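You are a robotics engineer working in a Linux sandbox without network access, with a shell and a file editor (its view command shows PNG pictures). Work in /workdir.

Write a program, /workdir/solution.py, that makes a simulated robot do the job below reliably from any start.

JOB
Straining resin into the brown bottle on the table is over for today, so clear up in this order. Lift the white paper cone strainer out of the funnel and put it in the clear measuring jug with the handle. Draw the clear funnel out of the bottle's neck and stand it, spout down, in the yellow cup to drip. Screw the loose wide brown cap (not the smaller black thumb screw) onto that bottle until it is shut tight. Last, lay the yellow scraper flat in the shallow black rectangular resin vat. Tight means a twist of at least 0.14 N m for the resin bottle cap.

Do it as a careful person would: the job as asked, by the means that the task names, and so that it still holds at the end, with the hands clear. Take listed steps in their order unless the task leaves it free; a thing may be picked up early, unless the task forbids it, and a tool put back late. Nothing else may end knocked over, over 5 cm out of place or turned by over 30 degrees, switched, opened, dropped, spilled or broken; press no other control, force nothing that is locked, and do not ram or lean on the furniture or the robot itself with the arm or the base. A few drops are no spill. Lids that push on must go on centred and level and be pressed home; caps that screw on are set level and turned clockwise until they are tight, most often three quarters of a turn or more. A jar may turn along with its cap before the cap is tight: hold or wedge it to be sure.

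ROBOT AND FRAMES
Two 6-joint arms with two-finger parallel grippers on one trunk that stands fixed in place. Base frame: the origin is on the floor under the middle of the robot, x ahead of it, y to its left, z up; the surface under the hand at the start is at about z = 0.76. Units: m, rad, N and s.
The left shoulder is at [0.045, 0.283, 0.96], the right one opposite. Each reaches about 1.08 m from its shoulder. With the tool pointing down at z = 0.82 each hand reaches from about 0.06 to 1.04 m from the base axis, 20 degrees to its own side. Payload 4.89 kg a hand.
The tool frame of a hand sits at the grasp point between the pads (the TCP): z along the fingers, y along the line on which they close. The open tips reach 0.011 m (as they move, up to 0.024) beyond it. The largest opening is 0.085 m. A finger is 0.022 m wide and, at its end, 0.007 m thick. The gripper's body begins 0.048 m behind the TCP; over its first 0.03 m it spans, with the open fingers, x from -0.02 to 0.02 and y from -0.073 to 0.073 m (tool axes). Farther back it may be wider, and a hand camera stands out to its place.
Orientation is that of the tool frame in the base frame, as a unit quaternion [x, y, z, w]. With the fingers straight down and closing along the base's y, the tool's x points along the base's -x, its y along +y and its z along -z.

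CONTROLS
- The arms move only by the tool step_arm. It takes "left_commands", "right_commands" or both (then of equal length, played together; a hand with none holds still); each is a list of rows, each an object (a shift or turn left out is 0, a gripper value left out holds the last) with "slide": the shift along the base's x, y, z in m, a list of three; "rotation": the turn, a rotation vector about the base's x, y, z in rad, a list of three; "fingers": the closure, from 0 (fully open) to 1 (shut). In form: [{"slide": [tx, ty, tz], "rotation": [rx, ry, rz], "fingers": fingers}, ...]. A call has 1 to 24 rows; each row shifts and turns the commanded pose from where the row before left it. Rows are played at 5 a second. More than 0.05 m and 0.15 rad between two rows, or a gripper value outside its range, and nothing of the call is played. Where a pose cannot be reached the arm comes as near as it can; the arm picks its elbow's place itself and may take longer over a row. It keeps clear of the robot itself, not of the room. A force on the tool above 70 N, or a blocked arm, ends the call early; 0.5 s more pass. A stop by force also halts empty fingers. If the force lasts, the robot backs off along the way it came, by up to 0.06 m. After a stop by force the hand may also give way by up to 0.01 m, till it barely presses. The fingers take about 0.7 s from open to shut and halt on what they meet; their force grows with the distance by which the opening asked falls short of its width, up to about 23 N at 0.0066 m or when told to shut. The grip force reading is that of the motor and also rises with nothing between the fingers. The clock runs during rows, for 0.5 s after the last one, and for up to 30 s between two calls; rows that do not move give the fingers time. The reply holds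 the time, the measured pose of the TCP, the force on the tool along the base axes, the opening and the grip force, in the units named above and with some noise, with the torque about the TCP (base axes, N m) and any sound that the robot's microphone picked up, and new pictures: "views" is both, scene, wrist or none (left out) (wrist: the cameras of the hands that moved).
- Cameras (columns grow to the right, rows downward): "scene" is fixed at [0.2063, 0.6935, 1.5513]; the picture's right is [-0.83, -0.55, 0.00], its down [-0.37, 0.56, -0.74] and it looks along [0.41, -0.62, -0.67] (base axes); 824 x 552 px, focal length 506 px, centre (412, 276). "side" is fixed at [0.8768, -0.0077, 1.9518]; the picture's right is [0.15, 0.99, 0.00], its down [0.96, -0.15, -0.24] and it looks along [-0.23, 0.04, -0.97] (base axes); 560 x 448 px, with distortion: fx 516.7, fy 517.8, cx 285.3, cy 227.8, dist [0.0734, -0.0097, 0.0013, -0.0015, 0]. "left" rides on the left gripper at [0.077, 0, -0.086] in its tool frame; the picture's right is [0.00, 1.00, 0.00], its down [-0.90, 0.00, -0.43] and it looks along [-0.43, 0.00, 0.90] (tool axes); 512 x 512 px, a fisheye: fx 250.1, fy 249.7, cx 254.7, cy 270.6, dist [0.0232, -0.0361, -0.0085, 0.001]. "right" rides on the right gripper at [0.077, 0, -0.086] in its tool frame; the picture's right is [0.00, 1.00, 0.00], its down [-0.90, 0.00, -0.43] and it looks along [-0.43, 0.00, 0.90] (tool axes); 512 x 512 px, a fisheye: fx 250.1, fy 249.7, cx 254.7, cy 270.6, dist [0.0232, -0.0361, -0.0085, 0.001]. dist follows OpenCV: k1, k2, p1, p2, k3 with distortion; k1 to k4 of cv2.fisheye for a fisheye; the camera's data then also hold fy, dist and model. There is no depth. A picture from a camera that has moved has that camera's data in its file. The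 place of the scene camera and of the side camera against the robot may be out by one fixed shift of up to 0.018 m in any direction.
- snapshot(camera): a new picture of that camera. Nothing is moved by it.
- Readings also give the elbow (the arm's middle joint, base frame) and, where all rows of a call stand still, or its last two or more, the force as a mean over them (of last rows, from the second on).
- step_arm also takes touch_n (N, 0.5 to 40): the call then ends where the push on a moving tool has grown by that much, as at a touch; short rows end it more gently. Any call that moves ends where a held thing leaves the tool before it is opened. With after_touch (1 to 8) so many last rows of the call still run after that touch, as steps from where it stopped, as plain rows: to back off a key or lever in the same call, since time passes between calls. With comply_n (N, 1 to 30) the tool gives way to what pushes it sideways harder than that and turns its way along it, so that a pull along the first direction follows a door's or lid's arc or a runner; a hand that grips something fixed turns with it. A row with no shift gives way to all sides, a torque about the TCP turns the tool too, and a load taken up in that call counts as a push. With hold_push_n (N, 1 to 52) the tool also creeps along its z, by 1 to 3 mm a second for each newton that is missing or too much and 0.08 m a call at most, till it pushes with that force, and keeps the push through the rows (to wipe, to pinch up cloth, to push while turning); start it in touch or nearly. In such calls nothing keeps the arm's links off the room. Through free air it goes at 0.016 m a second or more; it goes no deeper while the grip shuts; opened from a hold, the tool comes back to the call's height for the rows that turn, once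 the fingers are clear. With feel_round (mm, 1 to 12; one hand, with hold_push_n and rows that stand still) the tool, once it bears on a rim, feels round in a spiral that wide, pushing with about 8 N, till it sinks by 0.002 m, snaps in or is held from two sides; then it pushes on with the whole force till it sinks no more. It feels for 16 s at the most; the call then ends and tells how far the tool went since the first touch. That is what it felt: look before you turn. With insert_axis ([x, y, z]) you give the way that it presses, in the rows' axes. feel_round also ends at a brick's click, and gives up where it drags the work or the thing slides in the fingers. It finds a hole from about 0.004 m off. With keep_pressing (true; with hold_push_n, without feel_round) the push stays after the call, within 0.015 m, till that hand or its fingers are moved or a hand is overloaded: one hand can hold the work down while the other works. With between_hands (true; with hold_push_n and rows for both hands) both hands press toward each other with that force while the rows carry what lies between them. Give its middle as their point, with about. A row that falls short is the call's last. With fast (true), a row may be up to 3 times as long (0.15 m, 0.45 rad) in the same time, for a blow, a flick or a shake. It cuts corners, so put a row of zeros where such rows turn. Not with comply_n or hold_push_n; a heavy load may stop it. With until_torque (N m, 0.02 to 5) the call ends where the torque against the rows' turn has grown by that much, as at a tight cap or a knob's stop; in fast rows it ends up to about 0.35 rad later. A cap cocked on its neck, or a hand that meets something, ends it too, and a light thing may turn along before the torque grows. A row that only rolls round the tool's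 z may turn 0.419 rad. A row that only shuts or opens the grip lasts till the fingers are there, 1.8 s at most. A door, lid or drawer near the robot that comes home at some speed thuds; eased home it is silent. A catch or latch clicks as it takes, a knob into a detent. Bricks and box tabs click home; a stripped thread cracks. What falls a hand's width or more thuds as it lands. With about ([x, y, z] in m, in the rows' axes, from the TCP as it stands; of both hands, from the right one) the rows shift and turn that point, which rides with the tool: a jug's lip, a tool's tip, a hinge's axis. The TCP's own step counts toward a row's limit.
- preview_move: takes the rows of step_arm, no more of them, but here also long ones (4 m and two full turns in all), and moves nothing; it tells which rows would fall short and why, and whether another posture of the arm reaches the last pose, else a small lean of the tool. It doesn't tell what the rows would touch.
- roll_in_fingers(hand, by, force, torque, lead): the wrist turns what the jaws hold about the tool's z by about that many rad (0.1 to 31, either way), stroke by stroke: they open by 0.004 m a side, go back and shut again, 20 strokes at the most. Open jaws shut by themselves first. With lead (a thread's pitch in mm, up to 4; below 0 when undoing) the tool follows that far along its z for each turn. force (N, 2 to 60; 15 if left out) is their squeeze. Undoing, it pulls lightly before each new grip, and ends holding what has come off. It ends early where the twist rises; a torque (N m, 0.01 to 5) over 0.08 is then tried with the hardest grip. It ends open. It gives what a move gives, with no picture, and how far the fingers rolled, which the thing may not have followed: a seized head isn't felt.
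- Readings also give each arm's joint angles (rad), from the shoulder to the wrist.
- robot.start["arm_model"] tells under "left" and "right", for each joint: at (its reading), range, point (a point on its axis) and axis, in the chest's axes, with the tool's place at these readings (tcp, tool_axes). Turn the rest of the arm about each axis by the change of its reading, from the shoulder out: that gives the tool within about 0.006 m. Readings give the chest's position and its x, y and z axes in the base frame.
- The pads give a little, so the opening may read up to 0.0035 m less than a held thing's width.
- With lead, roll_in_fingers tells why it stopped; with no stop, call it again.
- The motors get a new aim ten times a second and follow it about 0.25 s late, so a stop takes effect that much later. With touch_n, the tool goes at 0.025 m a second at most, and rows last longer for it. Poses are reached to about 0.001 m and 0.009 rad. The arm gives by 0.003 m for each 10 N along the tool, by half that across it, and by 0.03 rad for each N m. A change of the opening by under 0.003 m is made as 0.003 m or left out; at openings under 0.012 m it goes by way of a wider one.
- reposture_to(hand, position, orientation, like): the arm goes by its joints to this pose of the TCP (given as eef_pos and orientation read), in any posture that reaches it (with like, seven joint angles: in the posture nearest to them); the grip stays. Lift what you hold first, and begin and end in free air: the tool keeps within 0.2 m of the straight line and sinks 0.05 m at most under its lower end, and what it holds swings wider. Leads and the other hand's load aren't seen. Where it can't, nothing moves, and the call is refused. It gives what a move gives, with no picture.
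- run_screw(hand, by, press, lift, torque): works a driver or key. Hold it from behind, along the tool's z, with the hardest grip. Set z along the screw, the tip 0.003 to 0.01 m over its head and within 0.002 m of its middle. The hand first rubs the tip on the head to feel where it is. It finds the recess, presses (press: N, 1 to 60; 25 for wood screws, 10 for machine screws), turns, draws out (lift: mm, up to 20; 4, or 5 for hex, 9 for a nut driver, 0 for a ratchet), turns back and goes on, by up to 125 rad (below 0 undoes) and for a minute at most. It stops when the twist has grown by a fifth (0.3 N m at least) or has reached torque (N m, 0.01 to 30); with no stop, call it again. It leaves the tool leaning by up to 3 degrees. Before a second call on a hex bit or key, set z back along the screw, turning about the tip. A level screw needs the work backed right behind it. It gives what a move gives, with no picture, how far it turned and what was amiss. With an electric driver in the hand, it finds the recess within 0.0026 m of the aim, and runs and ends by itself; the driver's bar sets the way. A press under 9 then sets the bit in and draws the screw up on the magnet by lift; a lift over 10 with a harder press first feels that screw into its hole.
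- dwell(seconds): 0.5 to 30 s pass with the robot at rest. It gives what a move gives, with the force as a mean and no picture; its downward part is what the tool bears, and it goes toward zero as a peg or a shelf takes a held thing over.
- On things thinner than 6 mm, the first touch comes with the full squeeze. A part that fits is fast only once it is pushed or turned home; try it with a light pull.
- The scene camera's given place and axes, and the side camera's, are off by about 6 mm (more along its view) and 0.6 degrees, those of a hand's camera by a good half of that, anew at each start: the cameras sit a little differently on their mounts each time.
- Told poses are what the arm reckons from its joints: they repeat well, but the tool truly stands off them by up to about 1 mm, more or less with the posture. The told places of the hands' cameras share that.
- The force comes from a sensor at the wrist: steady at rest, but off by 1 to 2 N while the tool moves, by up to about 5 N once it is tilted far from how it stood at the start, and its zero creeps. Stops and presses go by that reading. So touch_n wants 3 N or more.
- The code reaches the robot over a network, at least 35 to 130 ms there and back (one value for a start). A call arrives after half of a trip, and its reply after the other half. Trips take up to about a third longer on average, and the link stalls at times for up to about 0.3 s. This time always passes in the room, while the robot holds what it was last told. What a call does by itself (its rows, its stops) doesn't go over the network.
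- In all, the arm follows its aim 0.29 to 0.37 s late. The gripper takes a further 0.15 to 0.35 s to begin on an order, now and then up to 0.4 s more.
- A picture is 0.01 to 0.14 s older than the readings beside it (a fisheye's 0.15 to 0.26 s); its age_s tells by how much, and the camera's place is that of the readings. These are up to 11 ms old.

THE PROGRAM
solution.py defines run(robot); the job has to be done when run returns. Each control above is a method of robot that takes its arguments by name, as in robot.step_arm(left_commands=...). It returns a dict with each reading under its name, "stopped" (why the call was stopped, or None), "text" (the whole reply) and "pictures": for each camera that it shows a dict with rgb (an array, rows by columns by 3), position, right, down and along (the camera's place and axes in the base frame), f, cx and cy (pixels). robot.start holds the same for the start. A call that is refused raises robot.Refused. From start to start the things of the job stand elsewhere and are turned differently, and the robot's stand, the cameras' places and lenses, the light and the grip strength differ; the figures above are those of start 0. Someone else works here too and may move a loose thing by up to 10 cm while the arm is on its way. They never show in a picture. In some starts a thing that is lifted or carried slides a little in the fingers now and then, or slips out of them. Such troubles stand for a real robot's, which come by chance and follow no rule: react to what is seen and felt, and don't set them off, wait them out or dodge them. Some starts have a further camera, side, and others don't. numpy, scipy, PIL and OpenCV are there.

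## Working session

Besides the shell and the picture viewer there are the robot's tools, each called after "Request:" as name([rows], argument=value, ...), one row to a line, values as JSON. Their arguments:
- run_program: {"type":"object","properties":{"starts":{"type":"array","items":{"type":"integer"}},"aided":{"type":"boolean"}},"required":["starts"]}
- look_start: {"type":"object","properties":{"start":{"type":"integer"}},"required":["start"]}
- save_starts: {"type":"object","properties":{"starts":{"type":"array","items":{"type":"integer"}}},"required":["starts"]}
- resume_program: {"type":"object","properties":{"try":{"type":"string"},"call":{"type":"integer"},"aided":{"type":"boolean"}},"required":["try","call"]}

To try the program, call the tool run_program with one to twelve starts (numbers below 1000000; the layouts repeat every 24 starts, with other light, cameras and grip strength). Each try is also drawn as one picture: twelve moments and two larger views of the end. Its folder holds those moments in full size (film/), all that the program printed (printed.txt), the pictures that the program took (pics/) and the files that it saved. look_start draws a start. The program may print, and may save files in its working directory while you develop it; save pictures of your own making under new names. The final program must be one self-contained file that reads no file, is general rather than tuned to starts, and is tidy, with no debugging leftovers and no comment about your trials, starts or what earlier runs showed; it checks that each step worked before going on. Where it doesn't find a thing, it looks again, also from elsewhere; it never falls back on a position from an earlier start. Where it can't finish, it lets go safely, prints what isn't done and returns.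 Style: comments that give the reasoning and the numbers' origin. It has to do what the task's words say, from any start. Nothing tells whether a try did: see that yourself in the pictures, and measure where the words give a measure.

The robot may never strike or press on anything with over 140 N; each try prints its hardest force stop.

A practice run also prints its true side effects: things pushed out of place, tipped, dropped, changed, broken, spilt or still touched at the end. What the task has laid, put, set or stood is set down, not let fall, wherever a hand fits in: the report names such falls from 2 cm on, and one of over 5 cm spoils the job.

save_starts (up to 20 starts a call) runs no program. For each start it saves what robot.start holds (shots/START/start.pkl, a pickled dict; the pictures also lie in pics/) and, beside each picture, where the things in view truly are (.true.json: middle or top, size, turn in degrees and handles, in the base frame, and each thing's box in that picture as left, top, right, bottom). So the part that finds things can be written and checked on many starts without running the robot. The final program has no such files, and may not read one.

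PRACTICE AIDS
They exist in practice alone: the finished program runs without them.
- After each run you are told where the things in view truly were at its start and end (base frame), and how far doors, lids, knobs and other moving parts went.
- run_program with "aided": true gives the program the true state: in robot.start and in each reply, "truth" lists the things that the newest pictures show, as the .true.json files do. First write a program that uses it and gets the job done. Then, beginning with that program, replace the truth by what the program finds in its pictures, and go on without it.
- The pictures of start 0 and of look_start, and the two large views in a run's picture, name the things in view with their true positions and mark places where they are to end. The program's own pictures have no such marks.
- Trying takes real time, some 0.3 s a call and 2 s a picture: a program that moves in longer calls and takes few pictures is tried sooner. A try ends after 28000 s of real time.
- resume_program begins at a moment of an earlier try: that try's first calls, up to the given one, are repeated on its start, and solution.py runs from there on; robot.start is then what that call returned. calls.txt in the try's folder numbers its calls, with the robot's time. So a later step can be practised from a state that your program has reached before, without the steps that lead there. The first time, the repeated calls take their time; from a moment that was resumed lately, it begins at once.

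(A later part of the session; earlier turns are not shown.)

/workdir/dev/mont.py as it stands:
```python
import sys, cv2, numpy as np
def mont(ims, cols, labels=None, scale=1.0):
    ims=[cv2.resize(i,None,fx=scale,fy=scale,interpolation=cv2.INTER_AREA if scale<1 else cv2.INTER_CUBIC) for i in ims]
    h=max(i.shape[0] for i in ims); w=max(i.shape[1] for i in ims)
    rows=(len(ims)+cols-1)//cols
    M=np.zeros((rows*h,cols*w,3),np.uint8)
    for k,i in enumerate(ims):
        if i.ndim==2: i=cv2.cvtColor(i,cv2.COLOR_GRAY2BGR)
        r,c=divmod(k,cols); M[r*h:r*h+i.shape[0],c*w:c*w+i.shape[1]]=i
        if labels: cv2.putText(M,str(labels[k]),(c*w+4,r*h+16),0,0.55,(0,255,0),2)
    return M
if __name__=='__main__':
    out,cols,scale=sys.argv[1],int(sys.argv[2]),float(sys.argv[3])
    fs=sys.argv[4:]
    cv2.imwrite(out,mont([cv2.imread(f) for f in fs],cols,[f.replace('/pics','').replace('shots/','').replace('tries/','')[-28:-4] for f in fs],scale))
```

```bash
cd /workdir; grep -h keys runs/027_start18/log.txt; python dev/lg.py 027 | cut -c1-190 | head -100
```

```text
   keys ['stopped', 'text', 'time', 'fingers rolled', 'strokes', 'truth', 'pictures']
== 027_start17
   #17 t62 funnel_seated () -> False [0.904, 1.005] [0.23 0.37 0.44 0.  ]
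   #20 t71 funnel_seated () -> False [0.885, 0.983] [0.64 0.34 0.57 0.  ]
   #29 t97 check_load (left) -> 0.738 strainer [0.633, 0.423, 0.935] tilt 2 yaw -17 | err [4, 0, 5] tilt 2 yaw 162.0 w 0.0017
   #48 NOTE forced drop funnel [ 0.678 -0.046  1.008]
   #48 bring (left 0.088) RAISED Trouble('the funnel has slipped out of the fingers')
   #49 step_arm STOP ['heard: thud'] [[0.44, 0.439, 1.15]]
   #54 t154 search (funnel) -> True NOTE funnel [0.935, 0.119, 0.765] tilt 64 yaw 87 | err [655, 268, 764] tilt 66 yaw 51.0 [(0.52, 0.85), (0.54, 0.72)] cpu 7.3
   #54 plan_pick (funnel) RAISED Trouble('no hand can get at the funnel')
   #56 plan_pick (funnel) RAISED Trouble('no hand can get at the funnel')
   #56 plan_pick (funnel) RAISED Trouble('no hand can get at the funnel')
   #56 plan_pick (funnel) RAISED Trouble('no hand can get at the funnel')
   #56 plan_pick (funnel) RAISED Trouble('no hand can get at the funnel')
   plan stra:l funn:l
== 027_start18
   #24 t88 check_load (left) -> 0.362 strainer [0.519, 0.518, 0.932] tilt 2 yaw 73 | err [-1, -1, 2] tilt 3 yaw -112.0 w 0.0015
   #43 NOTE forced drop funnel [ 0.475 -0.14   0.935]
   #43 bring (left 0.088) RAISED Trouble('the funnel has slipped out of the fingers')
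   #49 t148 search (funnel) -> True NOTE funnel [0.718, -0.274, 0.766] tilt 65 yaw -176 | err [2, 3, 4] tilt 66 yaw 27.0 [(0.82, 0.78), (0.83, 0.77)] cpu 6.0
   #60 NOTE forced drop funnel [ 0.717 -0.276  0.875]
   #60 bring (right 0.088) RAISED Trouble('the funnel has slipped out of the fingers')
   #66 t194 search (funnel) -> True NOTE funnel [0.716, -0.26, 0.766] tilt 65 yaw -176 | err [2, 3, 4] tilt 66 yaw 26.0 [(0.84, 0.78), (0.84, 0.77)] cpu 9.0
   #100 NOTE forced drop cap [0.804 0.016 0.961]
   #100 bring (right 0.040) RAISED Trouble('the cap has slipped out of the fingers')
   #107 t293 search (cap) -> True NOTE cap [0.781, -0.003, 0.76] tilt 0 yaw 0 [(0.67, 0.87), (0.71, 0.45)] cpu 19.3
   #118 NOTE forced drop cap [0.782 0.046 0.978]
   #118 bring (right 0.040) RAISED Trouble('the cap has slipped out of the fingers')
   #124 t356 search (cap) -> True NOTE cap [0.775, 0.008, 0.76] tilt 0 yaw 0 [(0.76, 0.48), (0.55, 0.55)] cpu 19.3
   #135 NOTE forced drop cap [0.673 0.01  0.994]
   #135 bring (right 0.040) RAISED Trouble('the cap has slipped out of the fingers')
   #141 t416 search (cap) -> True NOTE cap [0.687, 0.016, 0.781] tilt 90 yaw 37 | err [0, 1, -1] tilt 90 yaw 36.0 [(0.86, 0.49), (0.86, 0.33)] cpu 20.7
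   #193 NOTE forced drop scraper [ 0.689 -0.266  0.902]
   #193 bring (right 0.043) RAISED Trouble('the scraper has slipped out of the fingers')
   #199 t603 search (scraper) -> True NOTE scraper [0.669, -0.253, 0.76] tilt 0 yaw -54 | err [1, 2, 0] tilt 0 yaw -54.0 [(0.97, 0.59), (0.95, 0.57)] cpu 3.1
   plan stra:l funn:l funn:r funn:r cap:r cap:r cap:r cap:r left:l4.8 righ:r3.7 roll7.6 scra:r scra:r
== 027_start19
   #43 NOTE forced drop funnel [ 0.594 -0.185  0.951]
   #43 bring (right 0.088) RAISED Trouble('the funnel has slipped out of the fingers')
   #49 t140 search (funnel) -> True NOTE funnel [0.59, -0.196, 0.767] tilt 65 yaw 169 | err [1, 0, 3] tilt 65 yaw -12.0 [(0.83, 0.88), (0.83, 0.87)] cpu 7.4
   #60 NOTE forced drop funnel [ 0.582 -0.203  0.937]
   #60 bring (right 0.088) RAISED Trouble('the funnel has slipped out of the fingers')
   #66 t187 search (funnel) -> True NOTE funnel [0.616, -0.058, 0.846] tilt 180 yaw -0 | err [1, 0, 0] tilt 180 yaw -11.0 [(0.85, 0.86), (0.44, 0.72)] cpu 7.9
   #109 NOTE forced drop cap [ 0.69  -0.077  0.953]
   #109 bring (right 0.040) RAISED Trouble('the cap has slipped out of the fingers')
   #116 t324 search (cap) -> True NOTE cap [0.86, -0.038, 0.782] tilt 90 yaw -159 [(0.57, 0.53), (0.48, 0.56)] cpu 21.4
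   #119 t354 spot (cap) -> 0.440 cap [0.862, -0.041, 0.782] tilt 90 yaw -167 | err [-5, 2, 11] tilt 180 yaw -121.0
   #121 t358 spot (cap) -> 0.355 cap [0.867, -0.04, 0.781] tilt 90 yaw -163 | err [0, 3, 10] tilt 180 yaw -121.0
      sup [0.25 0.25] cap [0.867, -0.04, 0.781] tilt 90 yaw -163 | err [0, 3, 10] tilt 180 yaw -121.0 []
   #123 spot (cap (.)) RAISED Trouble('the cap is not where it was')
   #131 t386 search (cap) -> True NOTE cap [0.861, -0.038, 0.781] tilt 90 yaw -154 [(0.57, 0.53), (0.56, 0.53)] cpu 17.6
   #134 t412 spot (cap) -> 0.432 cap [0.863, -0.042, 0.781] tilt 90 yaw -164 | err [-4, 1, 10] tilt 180 yaw -121.0
   #136 t416 spot (cap) -> 0.373 cap [0.868, -0.04, 0.781] tilt 90 yaw -158 | err [0, 2, 10] tilt 180 yaw -121.0
      sup [0.31 0.31] cap [0.868, -0.04, 0.781] tilt 90 yaw -158 | err [0, 2, 10] tilt 180 yaw -121.0 []
   #138 spot (cap (.)) RAISED Trouble('the cap is not where it was')
   #146 t445 search (cap) -> True NOTE cap [0.86, -0.039, 0.782] tilt 90 yaw -163 [(0.55, 0.5), (0.46, 0.55)] cpu 15.4
   #149 t469 spot (cap) -> 0.418 cap [0.861, -0.041, 0.782] tilt 90 yaw -172 | err [-4, 1, 11] tilt 180 yaw -121.0
   #151 t473 spot (cap) -> 0.365 cap [0.867, -0.041, 0.782] tilt 90 yaw -166 | err [0, 2, 11] tilt 180 yaw -121.0
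      sup [0.31 0.31] cap [0.867, -0.041, 0.782] tilt 90 yaw -166 | err [0, 2, 11] tilt 180 yaw -121.0 []
   #153 spot (cap (.)) RAISED Trouble('the cap is not where it was')
   #161 t502 search (cap) -> True NOTE cap [0.861, -0.038, 0.782] tilt 90 yaw -155 [(0.58, 0.54), (0.57, 0.53)] cpu 16.3
   #164 t526 spot (cap) -> 0.434 cap [0.862, -0.042, 0.782] tilt 90 yaw -165 | err [-4, 1, 11] tilt 180 yaw -121.0
   #166 t530 spot (cap) -> 0.415 cap [0.868, -0.04, 0.782] tilt 90 yaw -157 | err [0, 2, 11] tilt 180 yaw -121.0
      sup [0.31 0.31] cap [0.868, -0.04, 0.782] tilt 90 yaw -157 | err [0, 2, 11] tilt 180 yaw -121.0 []
   #168 spot (cap (.)) RAISED Trouble('the cap is not where it was')
   #176 t559 search (cap) -> True NOTE cap [0.86, -0.038, 0.781] tilt 90 yaw -160 [(0.56, 0.52), (0.56, 0.51)] cpu 14.6
   #179 t582 spot (cap) -> 0.439 cap [0.862, -0.041, 0.781] tilt 90 yaw -170 | err [-4, 1, 10] tilt 180 yaw -121.0
      sup [0.35 0.35] cap [0.862, -0.041, 0.781] tilt 90 yaw -170 | err [-4, 1, 10] tilt 180 yaw -121.0 []
   #181 spot (cap (.)) RAISED Trouble('the cap is not where it was')
   plan stra:l funn:r funn:r funn:r funn:l HANDOVER cap:r cap:l cap:l cap:l cap:l cap:l
== 027_start21
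   #17 t63 funnel_seated () -> False [0.887, 0.981] [0.61 0.53 0.62 0.  ]
   #20 t72 funnel_seated () -> False [0.887, 0.981] [0.6  0.54 0.65 0.  ]
   #23 t80 funnel_seated () -> False [0.887, 0.981] [0.61 0.57 0.51 0.  ]
   #26 t89 funnel_seated () -> False [0.887, 0.981] [0.63 0.57 0.45 0.  ]
   #29 t97 funnel_seated () -> False [0.887, 0.981] [0.59 0.51 0.62 0.  ]
   #32 t106 funnel_seated () -> False [0.887, 0.981] [0.6  0.54 0.42 0.  ]
   #35 t114 funnel_seated () -> False [0.887, 0.981] [0.61 0.56 0.61 0.  ]
   #38 t123 funnel_seated () -> False [0.887, 0.981] [0.62 0.54 0.56 0.  ]
   #41 t131 funnel_seated () -> False [0.887, 0.981] [0.61 0.54 0.42 0.  ]
   #44 t140 funnel_seated () -> False [0.887, 0.981] [0.6  0.51 0.51 0.  ]
   #45 move (strainer) RAISED Trouble('the funnel clings to the strainer')
   #72 NOTE forced drop funnel [ 0.61  -0.075  0.987]
   #72 bring (left 0.088) RAISED Trouble('the funnel has slipped out of the fingers')
   #78 t218 search (funnel) -> True NOTE funnel [0.611, -0.253, 0.765] tilt 65 yaw 81 | err [1, 2, 3] tilt 66 yaw 58.0 [(0.79, 0.91), (0.72, 0.62)] cpu 7.6
   #89 NOTE forced drop funnel [ 0.563 -0.255  0.883]
   #89 bring (right 0.088) RAISED Trouble('the funnel has slipped out of the fingers')
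   #95 t265 search (funnel) -> True NOTE funnel [0.576, -0.234, 0.767] tilt 66 yaw -47 | err [-2, 1, 5] tilt 66 yaw 155.0 [(0.83, 0.81), (0.54, 0.59)] cpu 7.7
   #128 NOTE forced drop cap [ 0.709 -0.075  0.954]
   #128 bring (right 0.040) RAISED Trouble('the cap has slipped out of the fingers')
   #135 t360 search (cap) -> True NOTE cap [0.633, -0.33, 0.76] tilt 0 yaw 0 [(0.62, 0.86), (0.75, 0.35)] cpu 22.3
   #138 t391 grip (right cap . 0.066) -> False w 0.0648
   #148 NOTE forced drop cap [ 0.633 -0.315  0.845]
   #148 hand_over (right) RAISED Trouble('the cap has slipped out of the fingers')
   #154 t425 search (cap) -> True NOTE cap [0.631, -0.323, 0.76] tilt 0 yaw 0 | err [-1, 0, 0] tilt 180 yaw 18.0 [(0.75, 0.35), (0.51, 0.46)] cpu 20.3
   #157 t453 grip (right cap . 0.066) -> False w 0.0644
   #167 NOTE forced drop cap [ 0.626 -0.198  1.015]
   #167 hand_over (right) RAISED Trouble('the cap has slipped out of the fingers')
   #174 t494 search (cap) -> False NOTE cap [0.626, -0.198, 0.76] tilt 0 yaw 0 [(0.61, 0.37), (0.36, 0.61)] cpu 20.2
   #179 t530 search (cap) -> True NOTE cap [1.123, -0.432, 0.76] tilt 0 yaw -0 [(0.4, 0.63), (0.73, 0.33)] cpu 37.7
   #179 plan_pick (cap) RAISED Trouble('no hand can get at the cap')
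```

```bash
cd /workdir && wc -l src/*.py && cat dev/off.py && cat dev/build.py && ls runs | tail -8
```

```text
   30 src/00_head.py
   59 src/10_geometry.py
  180 src/20_camera.py
  319 src/30_shapes.py
  109 src/40_room.py
  139 src/50_arm.py
  254 src/60_cell.py
  358 src/70_job.py
  263 src/80_steps.py
 1711 total
"offline helpers on the real program"
import sys,os,time,json,glob,pickle; sys.path.insert(0,'/workdir/dev')
os.system('python /workdir/dev/build.py')
import util as U
from sol import *
import sol
from mont import mont
CAM_AXES=np.array([[0,1,0],[-0.9026,0,-0.4305],[-0.4305,0,0.9026]])
def mkview(f,opening=0.085,mount=np.zeros(6)):
    p=U.load(f); A=np.array([p['right'],p['down'],p['along']]); R=A.T@CAM_AXES
    tool=frame(p['position']-R@np.array([0.077,0,-0.086]),R)
    v=View(p,tool,opening,mount); v.rgb=p['rgb']; v.tool=tool; v.name=os.path.basename(f)[:-4]; return v
def survey(run):
    V={h:[mkview(f) for f in sorted(glob.glob(f'/workdir/runs/{run}/pics/*_{h}.png'))[:6]] for h in SIDE}
    table=table_colour(V['left']+V['right']); c=f'/workdir/runs/{run}/mount.pkl'
    if os.path.exists(c): M=pickle.load(open(c,'rb'))
    else:
        M={h:calibrate(V[h],table) for h in SIDE}; pickle.dump(M,open(c,'wb'))
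    for h in SIDE:
        for v in V[h]: v.set_mount(M[h])
    return V['left']+V['right'],table,M
def masked(v):
    im=U.bgr(v.rgb); c,_=cv2.findContours(1-v.clear,cv2.RETR_LIST,cv2.CHAIN_APPROX_NONE); cv2.drawContours(im,c,-1,(0,255,0)); return im
def g8(a,lo,hi): return (np.clip((a-lo)/(hi-lo),0,1)*255).astype(np.uint8)
def flip(a): return np.ascontiguousarray(a[::-1,::-1])
RUNS=['011_start%d'%k for k in (16,14,7,15,6,2)]
def overlay(v,name,pose,size=400,pad=1.25,dots=True):
    sh=SHAPES[name] if isinstance(name,str) else name
    px=v.project(carry(pose,sh.points))[0]; c=(px.max(0)+px.min(0))/2; h=max(np.ptp(px,axis=0).max()/2*pad,12); s=size/(2*h)
    A=np.array([[s,0,size/2-s*c[0]],[0,s,size/2-s*c[1]]]); im=cv2.warpAffine(U.bgr(v.rgb),A,(size,size),flags=cv2.INTER_CUBIC)
    if dots:
        P=v.project(carry(pose,sh.edges(carry(np.linalg.inv(pose),v.eye))[0]))[0]
        for p in P@A[:,:2].T+A[:,2]: cv2.circle(im,tuple((p*8).round().astype(int)),8,(0,255,0),-1,cv2.LINE_AA,3)
    return im
M0={'left':U.Q0['left'],'right':U.Q0['right']}
def v0(run,name,opening=0.085): return mkview(f'/workdir/runs/{run}/pics/{name}.png',opening,M0[name.split('_')[1]])
class Fake:
    class Refused(Exception): pass
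def restore(run,n,hands=None):
    "a Job as it was at picture call n, and its views"
    S=pickle.load(open(f'/workdir/runs/{run}/state.pkl','rb')); st=S[n]; f=Fake(); f.start=dict(st['reading']); j=Job(f)
    j.things,j.load,j.mount=st['things'],st['load'],st['mount']
    if os.path.exists(f'/workdir/runs/{run}/survey.pkl'):
        sv=pickle.load(open(f'/workdir/runs/{run}/survey.pkl','rb')); j.clutter=Clutter.__new__(Clutter); j.clutter.field,j.clutter.origin=sv[1],sv[2]
        if n<=5: j.mount=sv[3]
    nums=sorted({os.path.basename(p)[:3] for p in glob.glob(f'/workdir/runs/{run}/pics/*.png')}-{'000'}); num=nums[sorted(S).index(n)]
    j.reading['pictures']={h:U.load(p) for h in SIDE for p in glob.glob(f'/workdir/runs/{run}/pics/{num}_{h}.png')}
    V=j.views_in_reading(list(j.reading['pictures']))
    for v in V: v.rgb=j.reading['pictures'][v.hand]['rgb']
    return j,V
TN={'strainer':'paint strainer','funnel':'funnel','cup':'plastic cup','jug':'measuring jug','bottle':'grey resin bottle','cap':'resin bottle cap','vat':'resin vat','scraper':'plastic scraper'}
def first_views(run):
    r=f'/workdir/runs/{run}'; sv=pickle.load(open(r+'/survey.pkl','rb'))
    V=[mkview(f,0.085,sv[3][h]) for h in SIDE for f in sorted(glob.glob(f'{r}/pics/*_{h}.png'))[:6]]
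    return [v.without([carry(p,bulk_points(n,0.008)) for n,p in sv[0].items() if n in SHAPES]) for v in V]
def truth_of(j): return {x['name']:x for x in j.reading.get('truth') or []}
def ov(v,name,pose,size=400,pad=1.25,focus=None):
    "overlay with the mask's outline; focus: (point, radius)"
    sh=SHAPES[name]
    px=v.project(carry(pose,sh.points) if focus is None else focus[0]+focus[1]*np.r_[np.eye(3),-np.eye(3)])[0]; c=(px.max(0)+px.min(0))/2; h=max(np.ptp(px,axis=0).max()/2*pad,12); s=size/(2*h)
    A=np.array([[s,0,size/2-s*c[0]],[0,s,size/2-s*c[1]]]); im=cv2.warpAffine(U.bgr(v.rgb),A,(size,size),flags=cv2.INTER_CUBIC); im=(255*(im/255)**0.8).astype(np.uint8)
    m=cv2.warpAffine(v.clear,A,(size,size),flags=cv2.INTER_NEAREST); cv2.drawContours(im,cv2.findContours(1-m,cv2.RETR_LIST,cv2.CHAIN_APPROX_NONE)[0],-1,(255,0,255))
    P=v.project(carry(pose,sh.edges(carry(np.linalg.inv(pose),v.eye))[0]))[0]
    for p in P@A[:,:2].T+A[:,2]: cv2.circle(im,tuple((p*8).round().astype(int)),10,(0,255,0),-1,cv2.LINE_AA,3)
    return im
def sheet(ims,n=4):
    while len(ims)%n: ims.append(ims[0]*0)
    cv2.imwrite('/workdir/out/m1.png',np.vstack([np.hstack(ims[i:i+n]) for i in range(0,len(ims),n)]))
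import glob,sys
src=''.join(open(f).read() for f in sorted(glob.glob('/workdir/src/*.py'))).rstrip('\n')+'\n'
open('/workdir/dev/sol.py','w').write(src)
if len(sys.argv)>1:
    if sys.argv[1]!='final': src+='\n\n'+'\n'.join(open(f).read() for f in sys.argv[1:])
    open('/workdir/solution.py','w').write(src)
024_start13
025_start13
026_start22
027_start17
027_start18
027_start19
027_start21
027_start23
```

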